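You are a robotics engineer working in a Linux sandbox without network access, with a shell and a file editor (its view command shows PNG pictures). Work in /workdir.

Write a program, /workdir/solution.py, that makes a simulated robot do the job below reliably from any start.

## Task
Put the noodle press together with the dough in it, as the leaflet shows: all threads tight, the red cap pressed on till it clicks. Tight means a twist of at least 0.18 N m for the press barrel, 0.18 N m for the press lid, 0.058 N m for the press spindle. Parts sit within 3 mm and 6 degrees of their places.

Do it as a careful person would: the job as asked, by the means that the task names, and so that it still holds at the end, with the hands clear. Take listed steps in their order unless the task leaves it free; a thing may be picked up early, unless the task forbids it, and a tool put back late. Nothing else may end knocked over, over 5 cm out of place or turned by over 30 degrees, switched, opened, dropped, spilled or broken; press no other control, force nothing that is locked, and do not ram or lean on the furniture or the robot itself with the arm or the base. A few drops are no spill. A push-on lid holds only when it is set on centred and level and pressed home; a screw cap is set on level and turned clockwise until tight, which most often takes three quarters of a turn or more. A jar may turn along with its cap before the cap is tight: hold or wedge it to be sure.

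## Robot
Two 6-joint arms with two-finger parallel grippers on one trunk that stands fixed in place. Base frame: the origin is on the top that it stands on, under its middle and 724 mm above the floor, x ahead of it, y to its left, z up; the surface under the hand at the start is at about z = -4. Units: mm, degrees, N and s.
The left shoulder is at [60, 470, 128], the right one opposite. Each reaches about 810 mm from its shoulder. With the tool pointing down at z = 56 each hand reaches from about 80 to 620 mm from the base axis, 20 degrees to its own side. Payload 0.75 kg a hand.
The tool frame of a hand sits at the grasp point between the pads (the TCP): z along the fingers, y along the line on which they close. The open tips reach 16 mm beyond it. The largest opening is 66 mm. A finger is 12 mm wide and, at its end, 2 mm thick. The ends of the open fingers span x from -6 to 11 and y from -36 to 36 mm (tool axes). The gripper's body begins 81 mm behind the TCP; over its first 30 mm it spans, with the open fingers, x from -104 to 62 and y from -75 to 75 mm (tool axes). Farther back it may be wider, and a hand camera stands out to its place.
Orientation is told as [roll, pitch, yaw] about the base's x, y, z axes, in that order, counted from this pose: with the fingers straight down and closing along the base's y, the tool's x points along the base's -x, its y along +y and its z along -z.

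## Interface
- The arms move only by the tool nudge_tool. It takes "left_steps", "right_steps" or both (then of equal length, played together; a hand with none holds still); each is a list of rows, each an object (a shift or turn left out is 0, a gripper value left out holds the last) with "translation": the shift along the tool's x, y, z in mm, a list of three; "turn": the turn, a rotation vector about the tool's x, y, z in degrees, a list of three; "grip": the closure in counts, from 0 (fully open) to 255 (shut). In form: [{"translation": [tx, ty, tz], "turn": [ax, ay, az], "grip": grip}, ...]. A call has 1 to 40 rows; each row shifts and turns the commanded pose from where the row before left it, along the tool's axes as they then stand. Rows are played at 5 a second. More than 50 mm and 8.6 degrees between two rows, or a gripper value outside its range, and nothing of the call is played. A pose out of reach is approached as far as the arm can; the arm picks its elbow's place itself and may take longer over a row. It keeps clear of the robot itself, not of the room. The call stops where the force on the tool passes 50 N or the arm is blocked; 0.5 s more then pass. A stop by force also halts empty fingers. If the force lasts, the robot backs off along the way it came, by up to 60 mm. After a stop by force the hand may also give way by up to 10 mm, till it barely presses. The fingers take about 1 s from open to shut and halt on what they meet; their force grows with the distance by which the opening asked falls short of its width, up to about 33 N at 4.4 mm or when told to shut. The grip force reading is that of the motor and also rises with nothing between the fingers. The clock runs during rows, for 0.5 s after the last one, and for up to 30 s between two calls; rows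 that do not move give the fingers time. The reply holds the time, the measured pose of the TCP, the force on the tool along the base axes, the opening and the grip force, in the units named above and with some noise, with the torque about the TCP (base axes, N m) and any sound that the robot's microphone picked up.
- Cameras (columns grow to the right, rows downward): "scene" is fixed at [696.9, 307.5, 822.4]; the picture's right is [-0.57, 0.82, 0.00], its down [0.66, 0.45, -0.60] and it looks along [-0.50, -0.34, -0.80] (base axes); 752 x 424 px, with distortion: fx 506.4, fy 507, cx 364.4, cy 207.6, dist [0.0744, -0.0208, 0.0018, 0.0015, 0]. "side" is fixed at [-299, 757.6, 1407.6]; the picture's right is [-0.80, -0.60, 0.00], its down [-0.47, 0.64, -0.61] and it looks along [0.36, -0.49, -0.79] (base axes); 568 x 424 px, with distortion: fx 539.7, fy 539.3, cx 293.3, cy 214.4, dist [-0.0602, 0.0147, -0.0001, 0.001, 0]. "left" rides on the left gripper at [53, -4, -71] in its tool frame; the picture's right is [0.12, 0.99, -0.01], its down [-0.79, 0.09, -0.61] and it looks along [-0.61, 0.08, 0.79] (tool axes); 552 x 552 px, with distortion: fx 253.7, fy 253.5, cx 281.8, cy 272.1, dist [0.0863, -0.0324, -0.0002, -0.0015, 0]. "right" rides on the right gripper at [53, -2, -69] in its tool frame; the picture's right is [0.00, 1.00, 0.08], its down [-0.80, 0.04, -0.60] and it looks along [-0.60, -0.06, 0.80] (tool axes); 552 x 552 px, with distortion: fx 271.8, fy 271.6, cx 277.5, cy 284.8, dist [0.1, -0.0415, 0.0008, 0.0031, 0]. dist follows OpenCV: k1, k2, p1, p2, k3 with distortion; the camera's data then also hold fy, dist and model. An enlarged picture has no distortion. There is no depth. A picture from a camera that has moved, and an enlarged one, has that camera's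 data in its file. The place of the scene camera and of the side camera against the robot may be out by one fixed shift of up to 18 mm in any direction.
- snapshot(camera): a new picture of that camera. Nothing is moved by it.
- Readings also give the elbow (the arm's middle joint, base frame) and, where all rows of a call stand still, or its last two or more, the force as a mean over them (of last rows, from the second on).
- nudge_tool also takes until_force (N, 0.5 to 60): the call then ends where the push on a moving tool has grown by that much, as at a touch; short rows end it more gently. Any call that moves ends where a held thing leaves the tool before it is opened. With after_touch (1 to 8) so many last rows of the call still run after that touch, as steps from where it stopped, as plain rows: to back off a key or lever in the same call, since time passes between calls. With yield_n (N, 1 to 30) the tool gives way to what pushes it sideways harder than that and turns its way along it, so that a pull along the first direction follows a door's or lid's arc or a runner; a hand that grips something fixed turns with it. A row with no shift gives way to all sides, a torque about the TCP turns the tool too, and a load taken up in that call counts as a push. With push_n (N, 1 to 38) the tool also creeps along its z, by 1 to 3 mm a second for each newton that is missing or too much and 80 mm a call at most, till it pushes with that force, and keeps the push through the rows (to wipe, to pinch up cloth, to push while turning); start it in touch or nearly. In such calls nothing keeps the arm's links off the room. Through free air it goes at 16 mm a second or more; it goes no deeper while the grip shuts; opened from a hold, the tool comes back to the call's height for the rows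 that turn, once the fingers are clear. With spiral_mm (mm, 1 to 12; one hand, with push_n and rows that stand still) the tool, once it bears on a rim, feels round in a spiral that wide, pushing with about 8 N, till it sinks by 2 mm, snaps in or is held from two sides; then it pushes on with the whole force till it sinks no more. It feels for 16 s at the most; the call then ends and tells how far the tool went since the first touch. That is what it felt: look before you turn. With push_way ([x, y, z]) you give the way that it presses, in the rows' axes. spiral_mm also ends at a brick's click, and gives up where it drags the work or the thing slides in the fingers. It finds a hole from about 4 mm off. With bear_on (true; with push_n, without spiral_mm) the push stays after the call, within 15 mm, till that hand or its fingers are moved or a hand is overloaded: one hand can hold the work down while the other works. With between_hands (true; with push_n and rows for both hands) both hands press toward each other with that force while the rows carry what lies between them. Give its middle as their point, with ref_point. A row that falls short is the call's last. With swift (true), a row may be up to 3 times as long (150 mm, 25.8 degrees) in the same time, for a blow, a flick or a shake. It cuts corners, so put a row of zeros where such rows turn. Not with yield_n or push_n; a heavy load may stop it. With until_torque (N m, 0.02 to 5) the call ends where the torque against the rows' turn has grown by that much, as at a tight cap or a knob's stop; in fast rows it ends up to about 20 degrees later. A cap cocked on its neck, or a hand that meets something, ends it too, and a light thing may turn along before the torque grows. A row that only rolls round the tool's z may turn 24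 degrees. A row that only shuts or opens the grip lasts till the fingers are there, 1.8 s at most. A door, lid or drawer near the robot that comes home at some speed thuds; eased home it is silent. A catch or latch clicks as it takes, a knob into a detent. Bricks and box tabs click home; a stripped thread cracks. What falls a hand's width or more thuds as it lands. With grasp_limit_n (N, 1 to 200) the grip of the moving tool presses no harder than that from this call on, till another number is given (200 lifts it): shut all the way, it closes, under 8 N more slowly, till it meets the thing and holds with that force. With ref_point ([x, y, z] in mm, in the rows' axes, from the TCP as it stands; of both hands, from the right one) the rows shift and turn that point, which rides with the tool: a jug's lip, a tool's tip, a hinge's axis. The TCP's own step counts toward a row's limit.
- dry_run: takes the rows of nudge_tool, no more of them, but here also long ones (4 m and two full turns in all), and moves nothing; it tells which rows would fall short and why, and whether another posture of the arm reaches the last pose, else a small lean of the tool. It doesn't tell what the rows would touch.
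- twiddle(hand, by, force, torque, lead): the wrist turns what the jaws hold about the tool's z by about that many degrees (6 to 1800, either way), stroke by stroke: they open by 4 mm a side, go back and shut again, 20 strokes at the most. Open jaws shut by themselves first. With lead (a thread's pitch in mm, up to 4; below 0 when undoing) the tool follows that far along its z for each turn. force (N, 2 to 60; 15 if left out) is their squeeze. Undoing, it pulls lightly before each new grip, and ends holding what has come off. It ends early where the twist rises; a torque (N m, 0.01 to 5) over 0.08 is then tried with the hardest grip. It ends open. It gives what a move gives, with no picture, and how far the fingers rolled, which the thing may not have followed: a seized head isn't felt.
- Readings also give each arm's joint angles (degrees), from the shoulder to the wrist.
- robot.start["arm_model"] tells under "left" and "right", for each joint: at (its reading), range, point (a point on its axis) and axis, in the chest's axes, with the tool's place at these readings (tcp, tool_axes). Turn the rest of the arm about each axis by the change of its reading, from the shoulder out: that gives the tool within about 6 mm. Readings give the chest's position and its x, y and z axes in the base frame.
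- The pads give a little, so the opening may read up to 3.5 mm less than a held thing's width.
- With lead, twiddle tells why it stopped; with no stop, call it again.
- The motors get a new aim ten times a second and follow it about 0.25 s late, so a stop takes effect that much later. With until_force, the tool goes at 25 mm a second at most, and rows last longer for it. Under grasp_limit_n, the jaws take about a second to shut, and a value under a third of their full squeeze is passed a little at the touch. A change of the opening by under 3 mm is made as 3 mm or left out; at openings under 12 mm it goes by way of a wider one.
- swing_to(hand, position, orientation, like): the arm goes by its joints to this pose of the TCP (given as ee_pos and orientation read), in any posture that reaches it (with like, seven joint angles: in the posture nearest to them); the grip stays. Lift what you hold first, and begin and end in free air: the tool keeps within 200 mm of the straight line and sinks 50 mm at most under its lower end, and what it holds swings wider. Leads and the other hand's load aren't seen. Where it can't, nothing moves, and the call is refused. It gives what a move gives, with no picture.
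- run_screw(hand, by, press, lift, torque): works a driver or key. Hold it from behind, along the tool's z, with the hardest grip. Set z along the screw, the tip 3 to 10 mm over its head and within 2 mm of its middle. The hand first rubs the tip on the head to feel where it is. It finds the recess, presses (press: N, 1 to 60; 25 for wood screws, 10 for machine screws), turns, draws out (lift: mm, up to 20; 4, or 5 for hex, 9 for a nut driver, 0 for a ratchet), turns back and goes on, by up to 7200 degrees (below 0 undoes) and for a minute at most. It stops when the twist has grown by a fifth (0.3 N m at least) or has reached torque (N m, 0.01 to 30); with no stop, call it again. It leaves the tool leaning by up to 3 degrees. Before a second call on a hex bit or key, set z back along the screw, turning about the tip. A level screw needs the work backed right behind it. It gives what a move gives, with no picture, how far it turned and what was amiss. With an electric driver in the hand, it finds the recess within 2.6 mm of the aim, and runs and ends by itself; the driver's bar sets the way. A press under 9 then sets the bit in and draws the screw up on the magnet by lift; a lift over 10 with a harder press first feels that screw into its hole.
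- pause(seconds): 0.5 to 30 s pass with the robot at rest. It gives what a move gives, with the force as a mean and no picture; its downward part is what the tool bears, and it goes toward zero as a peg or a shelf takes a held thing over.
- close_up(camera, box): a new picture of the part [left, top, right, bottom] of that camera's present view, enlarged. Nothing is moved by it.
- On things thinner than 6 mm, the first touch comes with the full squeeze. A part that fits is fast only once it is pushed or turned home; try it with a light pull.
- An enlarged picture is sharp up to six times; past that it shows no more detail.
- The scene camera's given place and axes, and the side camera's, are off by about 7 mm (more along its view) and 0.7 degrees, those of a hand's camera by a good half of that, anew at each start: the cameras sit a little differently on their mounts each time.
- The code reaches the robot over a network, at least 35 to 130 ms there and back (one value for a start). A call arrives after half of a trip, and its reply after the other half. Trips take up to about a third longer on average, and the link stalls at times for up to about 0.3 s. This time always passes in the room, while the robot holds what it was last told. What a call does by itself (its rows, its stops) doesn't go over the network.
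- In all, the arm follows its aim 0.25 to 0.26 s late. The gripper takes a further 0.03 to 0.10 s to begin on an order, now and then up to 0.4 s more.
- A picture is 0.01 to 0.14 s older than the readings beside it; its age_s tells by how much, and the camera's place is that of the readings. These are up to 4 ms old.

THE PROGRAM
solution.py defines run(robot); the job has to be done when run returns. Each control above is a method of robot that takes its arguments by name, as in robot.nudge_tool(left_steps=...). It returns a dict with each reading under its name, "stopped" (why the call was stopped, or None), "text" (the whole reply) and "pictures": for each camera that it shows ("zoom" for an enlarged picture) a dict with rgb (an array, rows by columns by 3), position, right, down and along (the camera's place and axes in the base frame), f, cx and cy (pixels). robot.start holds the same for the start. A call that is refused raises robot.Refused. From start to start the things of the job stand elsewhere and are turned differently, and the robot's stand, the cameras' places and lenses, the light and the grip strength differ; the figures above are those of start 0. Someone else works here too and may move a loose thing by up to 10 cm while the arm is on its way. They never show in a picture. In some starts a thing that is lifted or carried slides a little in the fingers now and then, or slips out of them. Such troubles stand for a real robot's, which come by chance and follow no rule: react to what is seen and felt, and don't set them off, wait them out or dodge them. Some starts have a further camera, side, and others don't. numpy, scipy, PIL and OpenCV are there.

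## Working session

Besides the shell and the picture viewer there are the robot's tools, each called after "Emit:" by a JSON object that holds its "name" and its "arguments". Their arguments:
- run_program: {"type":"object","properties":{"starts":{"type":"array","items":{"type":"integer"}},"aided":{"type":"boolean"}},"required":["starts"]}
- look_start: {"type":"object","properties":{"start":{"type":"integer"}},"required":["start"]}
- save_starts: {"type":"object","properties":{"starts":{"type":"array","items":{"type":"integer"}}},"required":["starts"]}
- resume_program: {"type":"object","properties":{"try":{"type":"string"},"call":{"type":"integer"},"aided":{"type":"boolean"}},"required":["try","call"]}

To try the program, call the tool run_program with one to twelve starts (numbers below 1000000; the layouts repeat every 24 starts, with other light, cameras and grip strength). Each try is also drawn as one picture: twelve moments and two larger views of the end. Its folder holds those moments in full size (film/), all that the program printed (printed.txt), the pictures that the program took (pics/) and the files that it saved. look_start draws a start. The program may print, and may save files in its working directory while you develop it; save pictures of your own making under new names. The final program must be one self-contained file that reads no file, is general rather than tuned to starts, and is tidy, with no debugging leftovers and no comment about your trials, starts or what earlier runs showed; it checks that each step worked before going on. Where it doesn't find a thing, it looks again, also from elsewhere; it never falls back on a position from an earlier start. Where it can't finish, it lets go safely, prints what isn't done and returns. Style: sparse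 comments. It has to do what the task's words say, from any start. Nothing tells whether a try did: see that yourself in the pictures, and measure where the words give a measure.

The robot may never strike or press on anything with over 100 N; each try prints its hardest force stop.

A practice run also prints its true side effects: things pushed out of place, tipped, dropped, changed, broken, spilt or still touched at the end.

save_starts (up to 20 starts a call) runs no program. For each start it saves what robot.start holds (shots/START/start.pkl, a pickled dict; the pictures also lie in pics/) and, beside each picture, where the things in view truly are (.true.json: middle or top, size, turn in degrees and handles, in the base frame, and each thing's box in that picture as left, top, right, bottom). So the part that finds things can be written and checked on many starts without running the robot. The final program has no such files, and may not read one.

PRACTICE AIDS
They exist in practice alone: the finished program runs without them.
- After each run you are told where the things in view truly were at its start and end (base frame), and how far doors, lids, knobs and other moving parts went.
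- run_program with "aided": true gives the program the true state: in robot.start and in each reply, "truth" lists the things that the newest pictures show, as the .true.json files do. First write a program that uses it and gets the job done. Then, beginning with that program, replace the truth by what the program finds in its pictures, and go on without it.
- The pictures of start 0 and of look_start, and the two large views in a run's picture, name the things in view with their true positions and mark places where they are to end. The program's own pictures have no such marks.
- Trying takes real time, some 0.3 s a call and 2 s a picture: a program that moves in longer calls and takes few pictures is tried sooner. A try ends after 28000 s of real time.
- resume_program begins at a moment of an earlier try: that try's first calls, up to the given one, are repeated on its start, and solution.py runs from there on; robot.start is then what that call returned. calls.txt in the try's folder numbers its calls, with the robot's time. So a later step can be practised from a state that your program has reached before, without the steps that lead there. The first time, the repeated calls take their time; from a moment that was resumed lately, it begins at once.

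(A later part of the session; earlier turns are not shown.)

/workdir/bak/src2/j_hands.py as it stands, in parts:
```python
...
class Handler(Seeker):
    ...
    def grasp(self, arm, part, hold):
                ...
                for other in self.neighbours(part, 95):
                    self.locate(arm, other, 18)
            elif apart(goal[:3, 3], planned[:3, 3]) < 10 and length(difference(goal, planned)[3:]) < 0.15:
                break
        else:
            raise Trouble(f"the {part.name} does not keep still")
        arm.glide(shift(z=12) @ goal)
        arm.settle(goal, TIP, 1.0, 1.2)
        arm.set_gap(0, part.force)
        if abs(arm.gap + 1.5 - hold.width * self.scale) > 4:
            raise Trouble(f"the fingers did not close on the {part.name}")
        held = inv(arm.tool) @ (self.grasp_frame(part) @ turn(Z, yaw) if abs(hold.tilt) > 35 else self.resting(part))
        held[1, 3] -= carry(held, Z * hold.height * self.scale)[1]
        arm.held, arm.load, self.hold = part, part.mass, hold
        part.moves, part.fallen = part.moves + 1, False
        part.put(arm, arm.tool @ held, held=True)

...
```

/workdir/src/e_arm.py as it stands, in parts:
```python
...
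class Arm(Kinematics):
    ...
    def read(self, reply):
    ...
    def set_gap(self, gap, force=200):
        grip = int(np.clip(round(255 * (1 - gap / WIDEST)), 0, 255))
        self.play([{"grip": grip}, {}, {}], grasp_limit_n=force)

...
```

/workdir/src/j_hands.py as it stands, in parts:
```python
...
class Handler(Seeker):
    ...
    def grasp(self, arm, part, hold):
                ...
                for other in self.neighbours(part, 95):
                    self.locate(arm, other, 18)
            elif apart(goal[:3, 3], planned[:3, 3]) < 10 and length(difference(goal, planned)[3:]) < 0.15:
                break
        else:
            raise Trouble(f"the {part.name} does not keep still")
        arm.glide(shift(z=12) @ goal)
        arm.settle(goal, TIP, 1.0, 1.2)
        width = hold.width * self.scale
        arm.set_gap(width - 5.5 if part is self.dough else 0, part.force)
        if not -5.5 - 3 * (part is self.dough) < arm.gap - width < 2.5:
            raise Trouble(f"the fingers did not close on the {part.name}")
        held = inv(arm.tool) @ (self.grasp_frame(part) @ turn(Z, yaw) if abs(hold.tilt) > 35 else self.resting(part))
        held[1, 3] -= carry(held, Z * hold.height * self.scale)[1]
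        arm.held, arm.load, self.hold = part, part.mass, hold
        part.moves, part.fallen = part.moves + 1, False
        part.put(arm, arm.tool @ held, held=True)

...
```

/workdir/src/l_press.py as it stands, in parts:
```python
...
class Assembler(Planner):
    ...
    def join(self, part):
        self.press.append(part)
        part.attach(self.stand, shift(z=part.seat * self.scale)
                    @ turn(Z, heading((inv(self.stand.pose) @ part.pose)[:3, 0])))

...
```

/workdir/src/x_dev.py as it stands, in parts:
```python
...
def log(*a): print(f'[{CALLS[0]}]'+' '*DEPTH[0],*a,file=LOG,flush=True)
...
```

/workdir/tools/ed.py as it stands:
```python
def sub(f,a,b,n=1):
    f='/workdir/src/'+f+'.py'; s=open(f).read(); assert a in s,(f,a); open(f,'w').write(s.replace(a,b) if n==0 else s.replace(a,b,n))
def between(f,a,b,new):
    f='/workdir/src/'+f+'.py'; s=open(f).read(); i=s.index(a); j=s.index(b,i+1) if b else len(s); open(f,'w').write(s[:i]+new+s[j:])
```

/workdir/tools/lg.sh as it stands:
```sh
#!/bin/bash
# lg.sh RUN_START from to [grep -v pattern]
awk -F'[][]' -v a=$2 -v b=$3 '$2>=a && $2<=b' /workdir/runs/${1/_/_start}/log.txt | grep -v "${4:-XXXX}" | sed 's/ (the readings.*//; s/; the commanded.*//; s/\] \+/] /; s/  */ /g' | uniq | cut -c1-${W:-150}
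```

Emit:
{"name": "run_program", "arguments": {"starts": [75,76,77,78,79,80,81,82], "aided": true}}

```text
start 75: the program ran to its end; ended at 1014 s after 582 calls; force stops 0; side effects: np dough broken; picture: runs/027_start75/film.png
truly, at the start (base frame, mm): noodle press stand middle [364.0, 4.0, 46.0], turned 34.0 degrees; brass noodle die middle [207.0, 118.0, 16.0], turned 77.0 degrees; noodle dough middle [399.0, 310.0, 35.0], turned 26.0 degrees; white piston middle [267.0, 185.0, 23.0], turned 135.0 degrees; black cross handle middle [290.0, -262.0, 25.0], turned 102.0 degrees; press barrel middle [353.0, 349.0, 38.0], turned 50.0 degrees; press lid middle [360.0, -131.0, 25.0], turned 38.0 degrees; press spindle middle [407.0, -297.0, 54.0], turned -46.0 degrees; red end cap middle [222.0, -344.0, 19.0], turned -173.0 degrees; beech board middle [317.0, -21.0, 16.0], turned -89.0 degrees; noodle press leaflet middle [610.0, -58.0, 132.0], turned -91.0 degrees
truly, at the end (base frame, mm): noodle press stand middle [254.0, -103.0, 46.0], turned 27.0 degrees; brass noodle die middle [254.0, -102.0, 82.0], turned 94.0 degrees; noodle dough middle [255.0, -103.0, 110.0], turned -12.0 degrees; white piston middle [253.0, -104.0, 146.0], turned 94.0 degrees; black cross handle middle [254.0, -103.0, 228.0], turned -39.0 degrees; press barrel middle [254.0, -103.0, 114.0], turned -179.0 degrees; press lid middle [254.0, -103.0, 162.0], turned 162.0 degrees; press spindle middle [254.0, -103.0, 202.0], turned 54.0 degrees; red end cap middle [254.0, -103.0, 243.0], turned 4.0 degrees; napkin middle [646.0, 415.0, 21.0], its own corners [[602.0, 300.0, 9.0], [639.0, 378.0, 0.0], [681.0, 505.0, 0.0], [595.0, 391.0, 26.0]], 17%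 lying open
Setback: the right arm was stopped: stopped in row 1 (right hand): the held thing left the tool; the commanded pose is now the measured one
The noodle press is assembled.
calls 582 real 1493

start 76: the program ran to its end; ended at 1387 s after 704 calls; force stops 0; side effects: none; picture: runs/027_start76/film.png
truly, at the start (base frame, mm): noodle press stand middle [323.0, 31.0, 40.0], turned 74.0 degrees; brass noodle die middle [186.0, 118.0, 10.0], turned -51.0 degrees; noodle dough middle [413.0, 292.0, 29.0], turned -147.0 degrees; white piston middle [206.0, 318.0, 18.0], turned 42.0 degrees; black cross handle middle [273.0, -245.0, 17.0], turned -49.0 degrees; press barrel middle [338.0, 305.0, 33.0], turned 108.0 degrees; press lid middle [372.0, -154.0, 20.0], turned 41.0 degrees; press spindle middle [395.0, -258.0, 48.0], turned 152.0 degrees; red end cap middle [163.0, -159.0, 13.0], turned -95.0 degrees; beech board middle [328.0, -2.0, 10.0], turned -93.0 degrees; noodle press leaflet middle [591.0, -29.0, 127.0], turned -93.0 degrees
truly, at the end (base frame, mm): noodle press stand middle [250.0, -116.0, 40.0], turned 35.0 degrees; brass noodle die middle [250.0, -116.0, 76.0], turned -73.0 degrees; noodle dough middle [251.0, -117.0, 104.0], turned 147.0 degrees; white piston middle [251.0, -116.0, 139.0], turned 5.0 degrees; black cross handle middle [273.0, -245.0, 17.0], turned -49.0 degrees; press barrel middle [250.0, -116.0, 108.0], turned 87.0 degrees; press lid middle [250.0, -116.0, 155.0], turned 78.0 degrees; press spindle middle [250.0, -116.0, 194.0], turned 34.0 degrees; red end cap middle [344.0, -345.0, 13.0], turned -159.0 degrees; napkin middle [651.0, 433.0, 15.0], its own corners [[603.0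, 319.0, 4.0], [643.0, 396.0, -5.0], [690.0, 522.0, -5.0], [599.0, 411.0, 20.0]], 17% lying open
Setback: the right arm was stopped: stopped in row 38 (right hand): the held thing left the tool; the commanded pose is now the measured one
Setback: the spindle is not where it was
Setback: the spindle is not where it was
Setback: the spindle was not found
Setback: the spindle was not found
Setback: the right arm was stopped: stopped in row 15 (right hand): the held thing left the tool; the commanded pose is now the measured one
Setback: the spindle was not found
Not done: spindle, handle, cap not fitted.
calls 704 real 1905

start 77: the program ran to its end; ended at 1438 s after 770 calls; force stops 0; side effects: none; picture: runs/027_start77/film.png
truly, at the start (base frame, mm): noodle press stand middle [393.0, 1.0, 40.0], turned -79.0 degrees; brass noodle die middle [214.0, -124.0, 9.0], turned 89.0 degrees; noodle dough middle [416.0, 346.0, 28.0], turned 125.0 degrees; white piston middle [259.0, 249.0, 17.0], turned -70.0 degrees; black cross handle middle [302.0, -246.0, 18.0], turned 94.0 degrees; press barrel middle [377.0, 143.0, 32.0], turned -2.0 degrees; press lid middle [392.0, -120.0, 19.0], turned -51.0 degrees; press spindle middle [452.0, -257.0, 48.0], turned -107.0 degrees; red end cap middle [212.0, 135.0, 12.0], turned 149.0 degrees; beech board middle [360.0, -8.0, 9.0], turned -92.0 degrees; noodle press leaflet middle [631.0, -40.0, 126.0], turned -92.0 degrees
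truly, at the end (base frame, mm): noodle press stand middle [379.0, -127.0, 40.0], turned -93.0 degrees; brass noodle die middle [379.0, -127.0, 76.0], turned 76.0 degrees; noodle dough middle [381.0, -127.0, 104.0], turned 54.0 degrees; white piston middle [379.0, -127.0, 140.0], turned -123.0 degrees; black cross handle middle [379.0, -127.0, 223.0], turned 120.0 degrees; press barrel middle [379.0, -127.0, 108.0], turned 137.0 degrees; press lid middle [379.0, -127.0, 156.0], turned 25.0 degrees; press spindle middle [379.0, -127.0, 196.0], turned 124.0 degrees; red end cap middle [379.0, -127.0, 238.0], turned -86.0 degrees; napkin middle [676.0, 433.0, 14.0], its own corners [[630.0, 318.0, 3.0], [668.0, 396.0, -6.0], [713.0, 522.0, -6.0], [624.0, 410.0, 19.0]], 17% lying open
Setback: the right arm was stopped: stopped in row 1 (right hand): the held thing left the tool; the commanded pose is now the measured one
Setback: the right arm was stopped: stopped in row 2 (right hand): the held thing left the tool; the commanded pose is now the measured one
Setback: there is no way to move the cap
Setback: there is no room to take the cap
Setback: the cap is not where it was
Setback: there is no room to take the cap
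Setback: there is no way to move the cap
Setback: there is no way to move the cap
The noodle press is assembled.
calls 770 real 1828

start 78: the program ran to its end; ended at 1052 s after 572 calls; force stops 0; side effects: none; picture: runs/027_start78/film.png
truly, at the start (base frame, mm): noodle press stand middle [347.0, -27.0, 41.0], turned 34.0 degrees; brass noodle die middle [255.0, -188.0, 10.0], turned 24.0 degrees; noodle dough middle [446.0, 140.0, 29.0], turned 33.0 degrees; white piston middle [262.0, 179.0, 18.0], turned -106.0 degrees; black cross handle middle [301.0, -290.0, 17.0], turned 105.0 degrees; press barrel middle [357.0, 290.0, 33.0], turned -47.0 degrees; press lid middle [504.0, -286.0, 20.0], turned -17.0 degrees; press spindle middle [422.0, -294.0, 49.0], turned -74.0 degrees; red end cap middle [279.0, 91.0, 13.0], turned 135.0 degrees; beech board middle [352.0, -38.0, 10.0], turned -87.0 degrees; noodle press leaflet middle [617.0, -40.0, 126.0], turned -87.0 degrees
truly, at the end (base frame, mm): noodle press stand middle [382.0, -160.0, 41.0], turned 19.0 degrees; brass noodle die middle [382.0, -160.0, 77.0], turned 87.0 degrees; noodle dough middle [381.0, -161.0, 106.0], turned -27.0 degrees; white piston middle [382.0, -160.0, 143.0], turned -142.0 degrees; black cross handle middle [382.0, -161.0, 228.0], turned -103.0 degrees; press barrel middle [382.0, -160.0, 111.0], turned -180.0 degrees; press lid middle [382.0, -160.0, 160.0], turned -174.0 degrees; press spindle middle [382.0, -160.0, 200.0], turned -16.0 degrees; red end cap middle [382.0, -160.0, 242.0], turned -155.0 degrees; napkin middle [634.0, 425.0, 15.0], its own corners [[597.0, 307.0, 3.0], [630.0, 388.0, -6.0], [665.0, 517.0, -6.0], [585.0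, 398.0, 20.0]], 17% lying open
Setback: the right arm was stopped: stopped in row 7 (right hand): the held thing left the tool; the commanded pose is now the measured one
The noodle press is assembled.
calls 572 real 1536

start 79: the program ran to its end; ended at 1160 s after 662 calls; force stops 0; side effects: np dough broken; picture: runs/027_start79/film.png
truly, at the start (base frame, mm): noodle press stand middle [371.0, -11.0, 38.0], turned 91.0 degrees; brass noodle die middle [287.0, 333.0, 8.0], turned 70.0 degrees; noodle dough middle [413.0, 119.0, 27.0], turned -15.0 degrees; white piston middle [177.0, 133.0, 15.0], turned 104.0 degrees; black cross handle middle [309.0, -241.0, 14.0], turned 115.0 degrees; press barrel middle [469.0, 328.0, 29.0], turned 9.0 degrees; press lid middle [368.0, -152.0, 17.0], turned 87.0 degrees; press spindle middle [394.0, -260.0, 46.0], turned 53.0 degrees; red end cap middle [230.0, 41.0, 11.0], turned -153.0 degrees; beech board middle [327.0, -3.0, 8.0], turned -89.0 degrees; noodle press leaflet middle [592.0, -10.0, 124.0], turned -89.0 degrees
truly, at the end (base frame, mm): noodle press stand middle [268.0, -66.0, 38.0], turned 74.0 degrees; brass noodle die middle [268.0, -66.0, 74.0], turned 24.0 degrees; noodle dough middle [267.0, -66.0, 102.0], turned -11.0 degrees; white piston middle [268.0, -67.0, 138.0], turned 66.0 degrees; black cross handle middle [268.0, -66.0, 221.0], turned -77.0 degrees; press barrel middle [268.0, -66.0, 107.0], turned -125.0 degrees; press lid middle [268.0, -66.0, 155.0], turned -96.0 degrees; press spindle middle [268.0, -66.0, 194.0], turned 101.0 degrees; red end cap middle [268.0, -66.0, 236.0], turned -58.0 degrees; napkin middle [619.0, 454.0, 13.0], its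 own corners [[579.0, 337.0, 1.0], [614.0, 417.0, -8.0], [651.0, 545.0, -8.0], [569.0, 428.0, 18.0]], 17% lying open
Setback: the right arm was stopped: stopped in row 3 (right hand): the held thing left the tool; the commanded pose is now the measured one
Setback: the right arm was stopped: stopped in row 1 (right hand): the held thing left the tool; the commanded pose is now the measured one
The noodle press is assembled.
calls 662 real 1658

start 80: the program ran to its end; ended at 1381 s after 784 calls; force stops 0; side effects: none; picture: runs/027_start80/film.png
truly, at the start (base frame, mm): noodle press stand middle [323.0, -31.0, 40.0], turned -85.0 degrees; brass noodle die middle [172.0, 110.0, 9.0], turned -28.0 degrees; noodle dough middle [434.0, 264.0, 29.0], turned 49.0 degrees; white piston middle [245.0, 173.0, 17.0], turned 67.0 degrees; black cross handle middle [279.0, -274.0, 19.0], turned 93.0 degrees; press barrel middle [284.0, 322.0, 33.0], turned -25.0 degrees; press lid middle [348.0, -334.0, 19.0], turned 115.0 degrees; press spindle middle [405.0, -265.0, 49.0], turned -90.0 degrees; red end cap middle [214.0, -75.0, 12.0], turned 138.0 degrees; beech board middle [307.0, -30.0, 9.0], turned -87.0 degrees; noodle press leaflet middle [597.0, 33.0, 126.0], turned -85.0 degrees
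truly, at the end (base frame, mm): noodle press stand middle [363.0, -126.0, 40.0], turned -98.0 degrees; brass noodle die middle [363.0, -126.0, 77.0], turned 1.0 degrees; noodle dough middle [363.0, -126.0, 106.0], turned 117.0 degrees; white piston middle [363.0, -127.0, 143.0], turned 15.0 degrees; black cross handle middle [364.0, -126.0, 228.0], turned 137.0 degrees; press barrel middle [363.0, -126.0, 111.0], turned 86.0 degrees; press lid middle [363.0, -126.0, 160.0], turned 9.0 degrees; press spindle middle [363.0, -126.0, 200.0], turned -40.0 degrees; red end cap middle [363.0, -126.0, 243.0], turned -157.0 degrees; napkin middle [603.0, 474.0, 14.0], its own corners [[568.0, 355.0, 2.0], [599.0, 436.0, -6.0], [632.0, 566.0, -6.0], [554.0, 446.0, 19.0]], 17% lying open
Setback: the left arm was stopped: stopped in row 5 (left hand): the held thing left the tool; the commanded pose is now the measured one
Setback: the cap is not on the press
Setback: there is no way to move the cap
Setback: there is no way to move the cap
Setback: there is no room to take the cap
Setback: there is no way to move the cap
Setback: the cap is not where it was
Setback: the cap is not where it was
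Not done: cap not fitted.
calls 784 real 1818

start 81: the program ran to its end; ended at 1117 s after 607 calls; force stops 0; side effects: np dough broken; picture: runs/027_start81/film.png
truly, at the start (base frame, mm): noodle press stand middle [397.0, -45.0, 46.0], turned -43.0 degrees; brass noodle die middle [202.0, 263.0, 15.0], turned -21.0 degrees; noodle dough middle [397.0, 318.0, 34.0], turned 41.0 degrees; white piston middle [202.0, 98.0, 23.0], turned 48.0 degrees; black cross handle middle [301.0, -297.0, 24.0], turned 89.0 degrees; press barrel middle [331.0, 238.0, 38.0], turned 65.0 degrees; press lid middle [435.0, -215.0, 25.0], turned -151.0 degrees; press spindle middle [445.0, -285.0, 54.0], turned 91.0 degrees; red end cap middle [220.0, -252.0, 18.0], turned -74.0 degrees; beech board middle [342.0, -54.0, 15.0], turned -86.0 degrees; noodle press leaflet middle [621.0, -53.0, 132.0], turned -88.0 degrees
truly, at the end (base frame, mm): noodle press stand middle [333.0, -132.0, 46.0], turned -57.0 degrees; brass noodle die middle [333.0, -132.0, 82.0], turned -179.0 degrees; noodle dough middle [330.0, -130.0, 111.0], turned -80.0 degrees; white piston middle [332.0, -132.0, 147.0], turned -6.0 degrees; black cross handle middle [333.0, -132.0, 231.0], turned -79.0 degrees; press barrel middle [333.0, -132.0, 115.0], turned -34.0 degrees; press lid middle [333.0, -132.0, 164.0], turned 128.0 degrees; press spindle middle [333.0, -132.0, 204.0], turned -168.0 degrees; red end cap middle [333.0, -132.0, 246.0], turned -3.0 degrees; napkin middle [643.0, 412.0, 20.0], its own corners [[605.0, 294.0, 8.0], [638.0, 375.0, -1.0], [674.0, 504.0, -1.0], [593.0, 385.0, 25.0]], 17% lying open
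Setback: the right arm was stopped: stopped in row 1 (right hand): the held thing left the tool; the commanded pose is now the measured one
Setback: the right arm was stopped: stopped in row 13 (right hand): the held thing left the tool; the commanded pose is now the measured one
The noodle press is assembled.
calls 607 real 1637

start 82: the program ran to its end; ended at 1306 s after 713 calls; force stops 0; side effects: none; picture: runs/027_start82/film.png
truly, at the start (base frame, mm): noodle press stand middle [285.0, 361.0, 41.0], turned -79.0 degrees; brass noodle die middle [180.0, 82.0, 10.0], turned -156.0 degrees; noodle dough middle [419.0, 208.0, 30.0], turned 0.0 degrees; white piston middle [156.0, 182.0, 18.0], turned 145.0 degrees; black cross handle middle [261.0, -224.0, 20.0], turned 77.0 degrees; press barrel middle [425.0, 352.0, 34.0], turned 159.0 degrees; press lid middle [395.0, -295.0, 20.0], turned 47.0 degrees; press spindle middle [370.0, -252.0, 50.0], turned 1.0 degrees; red end cap middle [202.0, -43.0, 13.0], turned 142.0 degrees; beech board middle [304.0, 17.0, 10.0], turned -94.0 degrees; noodle press leaflet middle [586.0, -24.0, 126.0], turned -92.0 degrees
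truly, at the end (base frame, mm): noodle press stand middle [263.0, -72.0, 41.0], turned -134.0 degrees; brass noodle die middle [264.0, -72.0, 79.0], turned -163.0 degrees; noodle dough middle [262.0, -73.0, 108.0], turned 26.0 degrees; white piston middle [264.0, -72.0, 145.0], turned -176.0 degrees; black cross handle middle [263.0, -72.0, 231.0], turned 101.0 degrees; press barrel middle [263.0, -72.0, 113.0], turned 42.0 degrees; press lid middle [263.0, -72.0, 162.0], turned -116.0 degrees; press spindle middle [263.0, -72.0, 203.0], turned 8.0 degrees; red end cap middle [436.0, -193.0, 13.0], turned -153.0 degrees; napkin middle [644.0, 437.0, 14.0], its own corners [[597.0, 323.0, 3.0], [636.0, 400.0, -6.0], [682.0, 526.0, -6.0], [592.0, 415.0, 19.0]], 17% lying open
Setback: the cap did not stay where it was put
Setback: the dough is not where it was
Setback: there is no way to move the cap
Setback: there is no way to move the cap
Setback: there is no room to take the cap
Setback: there is no way to move the cap
Setback: there is no room to take the cap
Setback: there is no way to move the cap
Setback: there is no way to move the cap
Not done: cap not fitted.
calls 713 real 1754
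```

```bash
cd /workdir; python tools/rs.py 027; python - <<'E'
import re,glob
for f in sorted(glob.glob('runs/027_start*/log.txt')):
    L=open(f).read().split('\n'); out=[]
    for i,l in enumerate(L):
        if re.search(r'gap \([\d.]+,3\)',l):
            s=[l.split()[0]+l.split()[2]+' '.join(l.split()[-2:])]
            for m in L[i+1:i+40]:
                if 'glide miss' in m: s.append(' '.join(m.split()[-2:]))
                if ' gap (' in m or len(s)>2: break
            out.append(' > '.join(s))
    print(f[5:17],' | '.join(out[:12]))
E
grep -H "SEAT dough\| TT dough" runs/027_start*/log.txt | cut -c15-100
```

```text
== 75 (L3) OK 582 calls 1013.9 s
    266 take right dough | row 1: the held thing left the tool
== 76 (L4) FAIL after ['lid'] 704 calls 1387.0 s
    445 screw spindle | row 38: the held thing left the tool
    490 take right spindle | the spindle is not where it was
    517 take left spindle | the spindle is not where it was
    560 look_on_press spindle | the spindle was not found
    602 look_on_press spindle | the spindle was not found
    653 screw spindle | row 15: the held thing left the tool
    696 look_on_press spindle | the spindle was not found
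== 77 (L5) OK 770 calls 1438.1 s
    259 take right dough | row 1: the held thing left the tool
    296 take right dough | row 2: the held thing left the tool
    571 insert handle | there is no way to move the cap
    597 take left cap | there is no room to take the cap
    623 take left cap | the cap is not where it was
    650 take left cap | there is no room to take the cap
    671 survey | there is no way to move the cap
    691 survey | there is no way to move the cap
== 78 (L6) OK 572 calls 1052.4 s
    457 take right handle | row 7: the held thing left the tool
== 79 (L7) OK 662 calls 1159.6 s
    168 take right die | row 3: the held thing left the tool
    323 take right dough | row 1: the held thing left the tool
== 80 (L8) FAIL after ['handle'] 784 calls 1381.1 s
    75 set_down left barrel | row 5: the held thing left the tool
    597 insert cap | the cap is not on the press
    625 survey | there is no way to move the cap
    651 survey | there is no way to move the cap
    683 take left cap | there is no room to take the cap
    710 survey | there is no way to move the cap
    741 take left cap | the cap is not where it was
    776 take left cap | the cap is not where it was
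== 81 (L9) OK 607 calls 1116.5 s
    251 take right dough | row 1: the held thing left the tool
    255 set_down right dough | row 13: the held thing left the tool
== 82 (L10) FAIL after ['handle'] 713 calls 1306.3 s
    157 set_down right cap | the cap did not stay where it was put
    176 survey | nudge_tool heard: thud
    295 take left dough | the dough is not where it was
    573 insert handle | there is no way to move the cap
    595 survey | there is no way to move the cap
    619 take right cap | there is no room to take the cap
    640 survey | there is no way to move the cap
    664 take right cap | there is no room to take the cap
    685 survey | there is no way to move the cap
027_start75/ [244](31.06,3)32.6 0.8N > 32.9 4.6N > 32.9 4.6N | [265](31.06,3)31.1 30.4N > 31.4 2.0N > 31.4 2.6N | [302](31.06,3)31.8 1.7N > 31.8 1.5N > 31.8 1.8N
027_start76/ [235](30.87,3)32.9 8.7N > 32.7 4.6N > 32.7 4.9N | [256](30.87,3)31.6 2.1N > 31.9 4.0N > 31.9 4.0N
027_start77/ [235](31.49,3)33.6 2.5N > 33.6 3.0N > 33.6 2.0N | [258](31.49,3)32.2 1.6N > 31.7 1.3N > 31.7 1.5N | [295](31.49,3)31.7 1.9N > 31.5 1.8N > 31.5 1.6N | [336](31.49,3)31.5 1.5N > 31.5 1.9N > 31.5 1.5N
027_start78/ [216](32.01,3)33.0 3.8N > 33.0 4.1N > 33.0 4.5N | [233](32.01,3)33.8 1.3N > 34.0 3.3N > 34.0 3.2N
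027_start79/ [295](31.22,3)32.9 1.7N > 32.6 5.4N > 32.6 4.8N | [322](31.22,3)30.7 5.2N > 30.7 5.6N > 30.7 5.4N | [365](31.22,3)31.8 1.4N > 31.4 1.5N > 31.4 1.8N
027_start80/ [277](32.14,3)33.9 1.4N > 34.3 3.6N > 34.3 4.4N | [298](32.14,3)33.6 1.2N > 33.6 3.9N > 33.6 3.8N
027_start81/ [233](31.48,3)33.2 2.0N > 33.8 4.3N > 33.8 4.6N | [250](31.48,3)31.9 0.6N
027_start82/ [322](32.89,3)33.9 2.2N > 34.5 4.4N > 34.2 3.4N | [351](32.89,3)34.1 2.7N > 34.3 4.1N > 34.3 4.6N
75/log.txt:[323]   SEAT dough [-0.41 -0.29 -0.06] across 0.50 along -0.05 tilt 0.0
75/log.txt:[324]  TT dough off [1. 1.] tilt 0 dz -0.3 stand [254.0, -100.0, 46.0] 31.0
76/log.txt:[273]   SEAT dough [ 0.04 -0.11  0.13] across 0.10 along -0.14 tilt 0.0
76/log.txt:[274]  TT dough off [0. 0.] tilt 0 dz -0.7 stand [248.0, -93.0, 40.0] 56.0
77/log.txt:[363]   SEAT dough [-0.34  0.07 -0.06] across 0.35 along 0.01 tilt 0.0
77/log.txt:[364]  TT dough off [2. 0.] tilt 0 dz 0.2 stand [379.0, -126.0, 40.0] -92.0
78/log.txt:[248]   SEAT dough [-1.42 -1.13  0.03] across 1.75 along -0.46 tilt 0.0
78/log.txt:[249]  TT dough off [-1.  0.] tilt 0 dz -0.1 stand [383.0, -160.0, 41.0] 19
79/log.txt:[386]   SEAT dough [-1.29 -2.   -0.12] across 2.35 along -0.42 tilt 0.0
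79/log.txt:[387]  TT dough off [-1. -1.] tilt 0 dz 0.5 stand [269.0, -65.0, 38.0] 76.0
80/log.txt:[319]   SEAT dough [-1.02 -0.88  0.04] across 1.31 along -0.33 tilt 0.0
80/log.txt:[320]  TT dough off [-1. -1.] tilt 0 dz -0.4 stand [364.0, -125.0, 40.0] -9
81/log.txt:[301]   SEAT dough [-3.93  1.63 -0.34] across 4.27 along -0.08 tilt 0.0
81/log.txt:[303]   SEAT dough [-3.77  1.55 -0.36] across 4.09 along -0.05 tilt 0.0
81/log.txt:[304]  TT dough off [-3.  2.] tilt 0 dz 0.5 stand [333.0, -131.0, 46.0] -55
82/log.txt:[372]   SEAT dough [-1.51 -1.23 -0.  ] across 1.90 along -0.40 tilt 0.0
82/log.txt:[373]  TT dough off [-2. -1.] tilt 0 dz 0.7 stand [264.0, -70.0, 41.0] -130
```

```bash
cd /workdir && tools/lg.sh 027_81 244 260 'fit s' ; echo ...; tools/lg.sh 027_81 276 304 'fit s\|find'
```

```text
[245] gap (52.98) <[ 331.4 -429.9 259.8] z[-1.9 1.3] h-172> F[6.3, 1.71, 3.51] M[-0.04, 0.1, 0.03] gap 53.0 0.1N
[246] locate right dough 12
[247] -> locate True
[248] glide miss [ 0.43 0.33 -1.83] <[234.2 -7.2 74.7] z[0.2 0.3] h-120> F[1.4, 1.5, 4.0] M[-0.14, -0.02, 0.08] gap 53.0 0.1N
[249] glide miss [ 0.06 -0.03 -0.64] <[234.5 -6.9 61.5] z[0.2 0.4] h-120> F[0.1, 0.6, 3.3] M[-0.1, 0.01, 0.07] gap 53.0 0.1N
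[249] settle True 1 [ 0.06 -0.03 -0.64 -0.38 0.19 -0.3 ]
[250] gap (31.48,3) <[234.6 -7.7 59.6] z[0.1 0.1] h-120> F[-0.84, -0.81, 2.67] M[0.05, -0.05, 0.07] gap 31.9 0.6N
[251] ## nudge_tool stopped in row 1 (right hand): the held thing left the tool
[251] !! the right arm was stopped: stopped in row 1 (right hand): the held thing left the tool
[251] come_clear
[252] held True <[ 1.2 -0. 48. ] z[-0.1 -0. ] h-40>
[254] TRUE dough [237.0, -11.0, 76.0] -39.0 0 
[254] set_down right <[ 377.5 -380.1 11.7] z[0. 0.] h20>
[255] TRUE dough [330.0, -129.0, 111.0] -79.0 0 
[255] ## nudge_tool stopped in row 13 (right hand): the held thing left the tool
[255] !! the right arm was stopped: stopped in row 13 (right hand): the held thing left the tool
[255] come_clear
[257] gap (64.70) <[332.3 427.8 258.1] z[-0.6 -0.1] h173> F[-4.07, 1.2, -2.4] M[0.09, 0.1, 0.0] gap 64.8 0.1N
[260] held False <[ 1.2 -0. 48. ] z[-0.1 -0. ] h-40>
...
[295] fit dough
[295] look_on_press dough
[297] locate_press right 10
[298] -> locate_press True
[298] locate right dough 15
[299] -> locate True
[299] seated dough 2
[299] locate_press right 10
[300] -> locate_press True
[300] locate right dough 8
[301] -> locate True
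[301] SEAT dough [-3.93 1.63 -0.34] across 4.27 along -0.08 tilt 0.0
[301] -> seated True
[301] seated dough
[301] locate_press right 10
[302] -> locate_press True
[302] locate right dough 8
[303] -> locate True
[303] SEAT dough [-3.77 1.55 -0.36] across 4.09 along -0.05 tilt 0.0
[303] -> seated True
[304] TT dough off [-3. 2.] tilt 0 dz 0.5 stand [333.0, -131.0, 46.0] -55.0
[304] SAVED dough call 304 real 865
[304] fit piston
[304] move piston
[304] take left piston (15.50,14,0,0,3.00)
```

```bash
cd /workdir && tools/lg.sh 027_79 319 326 'fit s' ; echo ...; tools/lg.sh 027_79 361 368 'fit s\|find'; echo; tools/lg.sh 027_75 262 269 'fit s'; cat tools/mont.py | head -20
```

```text
[319] glide miss [-0.37 0.37 2.81] <[222.8 68.7 51.1] z[-0.1 0. ] h-100> F[3.9, 18.8, -0.8] M[-0.14, -0.05, 0.01] gap 52.9 0.1N
[320] glide miss [-0.73 -0.44 0.55] <[223.1 69.4 62.4] z[0.1 0.3] h-100> F[0.2, 0.4, -4.3] M[0.11, -0.01, 0.04] gap 52.9 0.1N
[321] glide miss [-0.22 0.85 0.6 ] <[222.6 68.2 53.3] z[-0. 0.2] h-100> F[1.7, 4.0, 2.5] M[-0.11, -0.03, -0.06] gap 52.9 0.0N
[321] settle True 11 [-0.22 0.85 0.6 -0.17 -0.01 0.12]
[322] ## nudge_tool stopped in row 3 (right hand): the held thing left the tool
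[322] gap (31.22,3) <[222.5 67.1 52. ] z[-0.2 -0.3] h-100> F[-0.79, -2.44, 1.85] M[0.15, -0.09, 0.0] gap 30.7 5.2N
[323] ## nudge_tool stopped in row 1 (right hand): the held thing left the tool
[323] !! the right arm was stopped: stopped in row 1 (right hand): the held thing left the tool
[323] come_clear
[324] held True <[ 0.3 -0.2 47.1] z[0.3 0.1] h-119>
[326] TRUE dough [218.0, 56.0, 70.0] 5.0 1 
[326] set_down right <[428.5 -69.5 5. ] z[0. 0.] h60>
...
[361] locate right dough 12
[362] -> locate True
[363] glide miss [-0.29 1.02 -0.76] <[428.7 -68.8 66.7] z[0.2 0.1] h-120> F[1.4, 0.9, 3.4] M[-0.15, 0.08, 0.02] gap 52.5 0.0N
[364] glide miss [-0.53 0.63 0.44] <[429. -68.3 53.5] z[-0.2 -0.2] h-120> F[-1.2, -1.9, 1.8] M[-0.06, -0.07, -0.02] gap 52.5 0.0N
[364] settle True 1 [-0.53 0.63 0.44 0.21 -0.17 0.14]
[365] TRUE dough [426.0, -72.0, 27.0] -12.0 0 
[365] ## nudge_tool stopped in row 3 (right hand): the held thing left the tool
[365] gap (31.22,3) <[428.8 -68. 51.4] z[-0.1 -0.1] h-120> F[2.77, 2.42, 2.67] M[-0.14, 0.14, 0.02] gap 31.8 1.4N
[366] TRUE dough [426.0, -72.0, 47.0] -12.0 1 
[366] glide miss [-0.13 -0.05 4.52] <[429. -67.8 71.8] z[-0.5 -0.5] h-120> F[1.6, 1.2, -4.8] M[0.08, -0.08, 0.02] gap 31.4 1.5N
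[367] held True <[ 3. -0.1 46.5] z[0.2 0. ] h-120>
[367] insert dough
[367] offer 0 0.90
[368] TRUE dough [276.0, -43.0, 196.0] -9.0 0 

[262] glide miss [-1.58 0.46 0.02] <[213.3 53.4 59.5] z[-0. 0.] h-100> F[0.3, -0.4, 2.9] M[-0.09, -0.06, -0.08] gap 52.5 0.0N
[263] glide miss [-1.96 0.32 0.59] <[213.7 53.6 67.9] z[-0. -0.2] h-100> F[1.4, 2.9, -3.6] M[0.05, 0.04, 0.08] gap 52.5 0.0N
[264] glide miss [-0.73 0.33 -0.83] <[212.6 53.5 60.3] z[-0.2 0.1] h-100> F[4.3, 14.1, 0.9] M[-0.09, -0.03, -0.08] gap 52.5 0.0N
[264] settle True 5 [-0.73 0.33 -0.83 -0.09 -0.19 0.39]
[265] gap (31.06,3) <[212.6 52.6 58.1] z[ 0.1 -0.2] h-100> F[2.54, 8.33, -0.46] M[-0.09, 0.12, 0.03] gap 31.1 30.4N
[266] ## nudge_tool stopped in row 1 (right hand): the held thing left the tool
[266] !! the right arm was stopped: stopped in row 1 (right hand): the held thing left the tool
[266] come_clear
[267] held True <[ 0.6 0.2 47.5] z[ 0.1 -0.1] h-80>
[269] TRUE dough [215.0, 48.0, 73.0] 8.0 1 
[269] set_down right <[403.5 -68.2 10.7] z[0. 0.] h60>
import sys, cv2, numpy as np
def mont(ims, cols, out, scale=1.0, labels=None):
    ims=[cv2.imread(i) if isinstance(i,str) else i for i in ims]
    if scale!=1: ims=[cv2.resize(i,None,fx=scale,fy=scale,interpolation=cv2.INTER_AREA if scale<1 else cv2.INTER_CUBIC) for i in ims]
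    h=max(i.shape[0] for i in ims); w=max(i.shape[1] for i in ims)
    rows=(len(ims)+cols-1)//cols
    M=np.zeros((rows*h,cols*w,3),np.uint8)
    for k,i in enumerate(ims):
        r,c=divmod(k,cols); M[r*h:r*h+i.shape[0],c*w:c*w+i.shape[1]]=i
        if labels: cv2.putText(M,str(labels[k]),(c*w+4,r*h+16),0,0.5,(0,255,255),1)
    cv2.imwrite(out,M)
if __name__=='__main__':
    out,cols,scale=sys.argv[1],int(sys.argv[2]),float(sys.argv[3])
    fs=sys.argv[4:]
    mont(fs,cols,out,scale,['/'.join(f.split('/')[-3:]) for f in fs])
```

```bash
cd /workdir && cd tools && python - <<'E'
from ed import *
sub('j_hands','''        width = hold.width * self.scale
        arm.set_gap(width - 5.5 if part is self.dough else 0, part.force)
        if not -5.5 - 3 * (part is self.dough) < arm.gap - width < 2.5:
''','''        arm.set_gap(0, part.force)
        if not -2.5 < hold.width * self.scale - arm.gap < (9 if part is self.dough else 5.5):
''')
E
cd ..; tools/lg.sh 027_82 143 180 'find [^c]'
```

```text
[143] glide miss [-1.02 1.05 5.16] <[191.3 -37. 22.6] z[-0. -0.3] h-100> F[-1.9, 0.3, -4.4] M[0.11, 0.05, -0.14] gap 36.1 0.1N
[144] glide miss [-1.22 0.04 -3.83] <[191.4 -36.2 22.7] z[0.2 0.4] h-100> F[0.9, -1.4, 16.8] M[-0.46, 0.44, 0.14] gap 36.1 0.0N
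[145] glide miss [-1.35 0.05 5. ] <[191.5 -36.2 22.8] z[0.3 0.4] h-100> F[0.4, 1.8, -2.3] M[0.07, -0.04, 0.08] gap 36.1 0.0N
[146] glide miss [-1.32 -0.11 -3.85] <[191.5 -36. 22.7] z[0.2 0.4] h-100> F[-3.6, -13.8, 14.6] M[-0.1, 0.34, 0.02] gap 36.1 0.2N
[146] settle False 11 [-1.32 -0.11 -3.85 -0.39 0.2 0.04]
[147] TRUE cap [199.0, -42.0, 13.0] 143.0 0 
[147] gap (0,200) <[188.1 -34.5 22.6] z[0.1 0.5] h-100> F[-3.25, -10.47, 14.54] M[-0.33, 0.17, -0.05] gap 18.3 33.2N
[148] TRUE cap [199.0, -44.0, 29.0] 143.0 0 
[148] glide miss [0.08 1.98 9.3 ] <[188. -36.4 38.3] z[0.1 0.2] h-100> F[0.0, -0.5, -5.4] M[0.09, 0.02, -0.01] gap 18.2 33.0N
[149] fit s=0.74 n=82 [ 1.89 0.27 -7.2 -0.02 -0.44 0. ] <[186.8 -42.3 23.1] z[-0.1 -0.3] h1>
[149] held True <[ 6.2 0.3 15.5] z[-0.1 0. ] h-101>
[149] set_down right <[ 435.1 -365.5 7.1] z[0. 0.] h20>
[150] TRUE cap [439.0, -373.0, 42.0] 82.0 0 
[151] fit s=0.84 n=79 [ 0.39 -0.03 -1.12 -0.03 -0.68 -0. ] <[ 429.8 -368.8 37.8] z[-0.7 -0.5] h-60>
[151] held True <[ 6.6 0.2 14.4] z[ 0.6 -0. ] h-101>
[152] TRUE cap [443.0, -368.0, 20.0] 82.0 1 
[152] glide miss [ 1.28 -2.25 -0.25] <[ 440.3 -361.3 29.7] z[-0.7 -0.2] h-161> F[-8.1, -2.6, 0.2] M[-0.04, -0.09, 0.01] gap 18.2 33.1N
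[153] TRUE cap [445.0, -369.0, 13.0] 82.0 1 
[153] glide miss [-0.19 -1.37 -3.91] <[ 441.7 -362.2 22.4] z[-0.4 -0. ] h-161> F[1.6, 0.8, 11.1] M[-0.03, 0.23, -0.06] gap 18.2 33.3N
[153] let_go right 35.66
[155] TRUE cap [447.0, -377.0, 13.0] 82.0 1 
[155] gap (35.66) <[ 441.6 -362.4 22.5] z[-0.5 -0. ] h-160> F[2.38, 0.58, -0.34] M[-0.01, 0.07, 0.05] gap 35.2 0.0N
[156] TRUE cap [447.0, -376.0, 48.0] 82.0 1 
[156] glide miss [ 0.62 -0.01 2.38] <[ 441.4 -362.3 57.6] z[-0.9 -0.1] h-160> F[0.6, 0.3, -5.2] M[-0.04, -0.11, -0.04] gap 35.2 0.1N
[156] locate right cap 10
[157] fit s=0.35 n=142 [ 1.03 0.58 0.01 -0. 0. -0. ] <[ 446.3 -368.6 8. ] z[0. 0.] h-60>
[157] fit s=0.43 n=136 [ 0.53 1.97 0.06 -0. -0. -0. ] <[ 449.8 -365.5 8.4] z[-13.7 -7.9] h-60>
[157] -> locate False
[157] !! the cap did not stay where it was put
[157] come_clear
[159] TRUE cap [449.0, -382.0, 48.0] 82.0 1 
[159] gap (47.20) <[ 441.4 -362.4 57.5] z[-0.9 -0.1] h-160> F[3.63, 0.74, -1.02] M[0.02, 0.08, -0.01] gap 47.2 0.1N
[160] TRUE cap [449.0, -382.0, 93.0] 82.0 2 
[161] TRUE cap [330.0, -445.0, 250.0] 74.0 3 
[163] gap (66.00) <[336.8 437.4 256.6] z[1. 1.9] h172> F[7.11, -1.17, 4.08] M[0.08, 0.14, 0.15] gap 66.0 0.0N
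[165] survey
[172] TRUE cap [248.0, -215.0, 300.0] 63.0 1 
[173] TRUE cap [248.0, -224.0, 300.0] 62.0 0 
[173] gap (66.00) <[ 243.2 -199.3 310. ] z[ 0.1 -0.1] h180> F[-1.86, -4.32, -3.84] M[-0.03, 0.08, 0.09] gap 66.0 0.1N
[176] TRUE cap [436.0, -192.0, 13.0] -153.0 0 
[176] ## nudge_tool heard: thud
[178] find cap [-15. 7. -7.] tilt 2/0 marks 0.74 0.35 545
[178] fit die
[178] place_stand
[178] site [267.41 -68.25 7.11]
[178] slide_stand
[180] gap (66.00) <[449.3 220.8 301.7] z[14. -0.2] h0> F[-9.4, 6.31, -7.51] M[0.02, -0.05, 0.08] gap 66.0 0.1N
```

```bash
cd /workdir && tools/lg.sh 027_80 562 598 'find [^c]\|-> locate'
```

```text
[562] glide miss [-0.71 -0.87 5.63] <[206. -72.5 21.2] z[0.1 0.5] h-40> F[2.2, 4.9, -3.0] M[0.11, -0.04, 0.04] gap 35.3 0.1N
[563] glide miss [-1.01 -2.03 -3.34] <[206.3 -71.4 21.1] z[0.3 0.8] h-40> F[-0.1, -2.9, 14.6] M[-0.43, 0.25, 0.1] gap 36.0 1.2N
[563] settle False 11 [-1.01 -2.03 -3.34 -0.82 0.31 0.14]
[564] gap (0,200) <[204.8 -72.3 20.8] z[0.1 0.5] h-40> F[-2.42, -5.74, 15.56] M[-0.42, 0.2, 0.07] gap 17.8 30.9N
[565] TRUE cap [213.0, -78.0, 27.0] 138.0 0 
[565] glide miss [1. 3.28 9.82] <[203.9 -75.4 35.9] z[-0.1 -0.2] h-40> F[0.3, 0.0, -6.0] M[0.1, 0.02, 0.03] gap 17.5 31.7N
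[566] fit s=0.73 n=77 [ 1.15 -0.16 -6. 0.01 -0.62 0. ] <[207.7 -78.9 20.2] z[0.8 0.4] h-0>
[566] held True <[ 5.2 -0.1 15.8] z[ 0.4 -0.4] h-40>
[566] insert cap
[566] offer -155.00 0.50
[567] TRUE cap [347.0, -134.0, 276.0] -158.0 1 
[568] fit s=0.86 n=75 [ 0.81 0.22 -2.69 0.05 -1.02 0. ] <[ 343.8 -134.6 271.4] z[1. 0.2] h64>
[568] held True <[ 6. 0.1 13.2] z[ 1.4 -0.4] h-40>
[568] locate_press right 10
[569] fit s=0.90 n=528 [-0.06 0.59 -0.71 -0.29 0.45 -0.46] <[ 359.2 -126.9 157.3] z[0.5 0.2] h-46>
[570] TRUE cap [362.0, -128.0, 265.0] -158.0 1 
[570] glide miss [ 0.94 1.43 -1.42] <[ 353.3 -130.6 273. ] z[0.8 1.1] h24> F[-7.9, -8.3, -5.6] M[-0.05, 0.09, -0.07] gap 17.5 30.7N
[571] TRUE cap [365.0, -126.0, 253.0] -158.0 1 
[571] glide miss [-1.88 -0.2 1.3 ] <[ 356.1 -129. 260.6] z[1. 0.9] h24> F[9.1, 10.2, 5.2] M[-0.06, 0.12, -0.1] gap 17.5 31.2N
[572] TRUE cap [363.0, -128.0, 261.0] -158.0 2 
[572] glide miss [-0.44 1.12 1.73] <[ 354.7 -130.3 269.2] z[1.1 0.9] h24> F[-6.1, -7.1, -4.8] M[0.09, -0.12, 0.08] gap 17.5 31.1N
[573] TRUE cap [363.0, -128.0, 254.0] -158.0 2 
[573] glide miss [-0.25 0.98 0.48] <[ 354.4 -130.2 261.4] z[1.2 1. ] h24> F[9.1, 10.4, 5.9] M[-0.1, 0.06, 0.12] gap 17.5 31.5N
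[574] TRUE cap [364.0, -126.0, 263.0] -158.0 2 
[574] glide miss [-0.53 -0.35 0.01] <[ 354.7 -128.9 270.9] z[1.3 1.2] h24> F[-7.1, -8.2, -6.9] M[0.05, -0.11, 0.05] gap 17.5 30.8N
[575] TRUE cap [364.0, -127.0, 254.0] -158.0 1 
[575] glide miss [-0.5 0.13 0.49] <[ 354.7 -129.3 261.4] z[1. 0.8] h24> F[9.0, 9.8, 5.7] M[-0.06, 0.06, 0.03] gap 17.5 30.8N
[575] settle True 5 [-0.51 0.13 0.5 0.09 -0.11 0.08]
[575] locate_press right 2
[576] fit s=0.95 n=186 [ 0.3 0.55 -0.96 -0.23 0.34 -0.48] <[ 358.8 -126.4 156.6] z[0.4 0.1] h-46>
[577] fit s=0.88 n=75 [ 0.03 0.02 -0.24 0.05 -0.46 0. ] <[ 360.2 -127.1 248.6] z[0.6 0.4] h64>
[577] held True <[ 6. 0.1 13. ] z[ 1.9 -0.3] h-40>
[578] TRUE cap [363.0, -127.0, 263.0] -158.0 2 
[578] glide miss [-0.34 0.72 -0.44] <[ 353.8 -129.5 270.7] z[1.6 1.1] h24> F[0.0, -0.7, -3.9] M[0.11, -0.03, -0.03] gap 17.5 32.0N
[579] TRUE cap [362.0, -127.0, 252.0] -158.0 2 
[579] glide miss [-0.01 0.88 1.05] <[ 353.5 -129.7 259.6] z[1.7 1.2] h24> F[9.0, 8.4, 5.1] M[-0.13, 0.03, 0.08] gap 17.5 31.0N
[580] TRUE cap [363.0, -126.0, 262.0] -158.0 2 
[580] glide miss [-0.34 -0.44 -0.42] <[ 353.8 -128.4 270.1] z[1.8 1.4] h24> F[-6.8, -9.4, -6.0] M[0.03, -0.12, 0.09] gap 17.5 31.0N
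[581] TRUE cap [363.0, -125.0, 252.0] -158.0 2 
[581] glide miss [-0.66 -0.82 0.5 ] <[ 354.2 -127.9 260.2] z[1.5 1. ] h24> F[9.1, 9.5, 5.8] M[-0.11, 0.04, -0.07] gap 17.5 30.8N
[582] TRUE cap [362.0, -126.0, 264.0] -158.0 2 
[582] glide miss [ 0.36 0.21 -2.04] <[ 353.1 -129. 271.7] z[1.7 1.2] h24> F[-7.0, -8.5, -6.4] M[0.03, -0.12, -0.14] gap 17.5 30.5N
[583] TRUE cap [362.0, -126.0, 252.0] -158.0 2 
[583] glide miss [0.64 0.65 0.67] <[ 352.9 -129.3 260. ] z[1.4 0.9] h24> F[9.6, 9.4, 5.8] M[-0.11, 0.04, 0.06] gap 17.5 31.6N
[584] TRUE cap [361.0, -127.0, 263.0] -158.0 2 
[584] glide miss [ 1.01 0.86 -1.26] <[ 352.4 -129.7 270.9] z[1.8 1.4] h24> F[-6.6, -7.1, -7.2] M[0.05, -0.09, 0.01] gap 17.5 30.9N
[585] TRUE cap [362.0, -126.0, 252.0] -158.0 2 
[585] glide miss [0.46 0.17 1.1 ] <[ 353. -128.9 259.6] z[1.5 1. ] h24> F[3.6, 3.3, 3.8] M[-0.11, 0.05, 0.07] gap 17.5 30.7N
[585] settle True 7 [ 0.44 0.18 1.1 0.04 -0.08 0.25]
[585] locate_press right 2
[586] fit s=0.98 n=136 [ 0.22 -0.04 -0.21 -0.31 0.43 -0.33] <[ 358.8 -126.6 157. ] z[0.5 0.2] h-46>
[587] fit s=0.88 n=75 [ 0. -0. -0.09 0.04 -0.17 0. ] <[ 358.7 -126.7 246.9] z[0.3 0.3] h64>
[587] held True <[ 6. 0.1 12.9] z[ 2. -0.3] h-40>
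[587] -> offer -155.00
[588] TRUE cap [362.0, -126.0, 250.0] -158.0 3 
[588] glide miss [ 0.29 0.16 -5.72] <[ 353.3 -129.1 258.4] z[1.9 1.5] h24> F[7.2, 7.4, 6.2] M[-0.08, 0.07, -0.1] gap 17.5 31.3N
[588] press_home 30
[590] TRUE cap [363.0, -126.0, 245.0] -158.0 2 
[591] TRUE cap [363.0, -126.0, 243.0] -158.0 2 
[591] ## nudge_tool heard: snap
[592] let_go right 35.29
[594] TRUE cap [363.0, -126.0, 243.0] -157.0 0 
[594] gap (35.29) <[ 354.4 -128.2 250.7] z[1.6 1.1] h24> F[4.92, 5.67, 2.56] M[-0.13, 0.06, -0.04] gap 35.7 0.0N
[595] glide miss [-0.87 -0.68 -2.61] <[ 354.2 -128.3 290.7] z[1.7 1.3] h24> F[-7.7, -9.3, -7.4] M[0.04, -0.13, -0.03] gap 35.7 0.1N
[595] seated cap
[595] locate_press right 10
[596] fit s=0.99 n=191 [ 0.04 -0.14 0.11 -0.06 0.05 0.11] <[ 358.4 -126.4 158.9] z[0.1 0. ] h-47>
[596] locate right cap 8
[597] fit s=0.00 n=0 [0. 0. 0. 0. 0. 0.] <[ 351.6 -134.3 234.3] z[ 0. -0.] h-13>
[597] fit s=0.00 n=0 [0. 0. 0. 0. 0. 0.] <[ 345.6 -139.2 234.4] z[ 0. -7.9] h-13>
[597] !! the cap is not on the press
[597] come_clear
```

```bash
cd /workdir && python tools/mont.py /tmp/m.png 3 0.7 runs/027_start80/o0597.jpg runs/027_start80/o0596.jpg runs/027_start80/o0587.jpg runs/027_start82/o0149.jpg runs/027_start82/o0151.jpg runs/027_start82/o0157.jpg
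```

```text
(no output)
```

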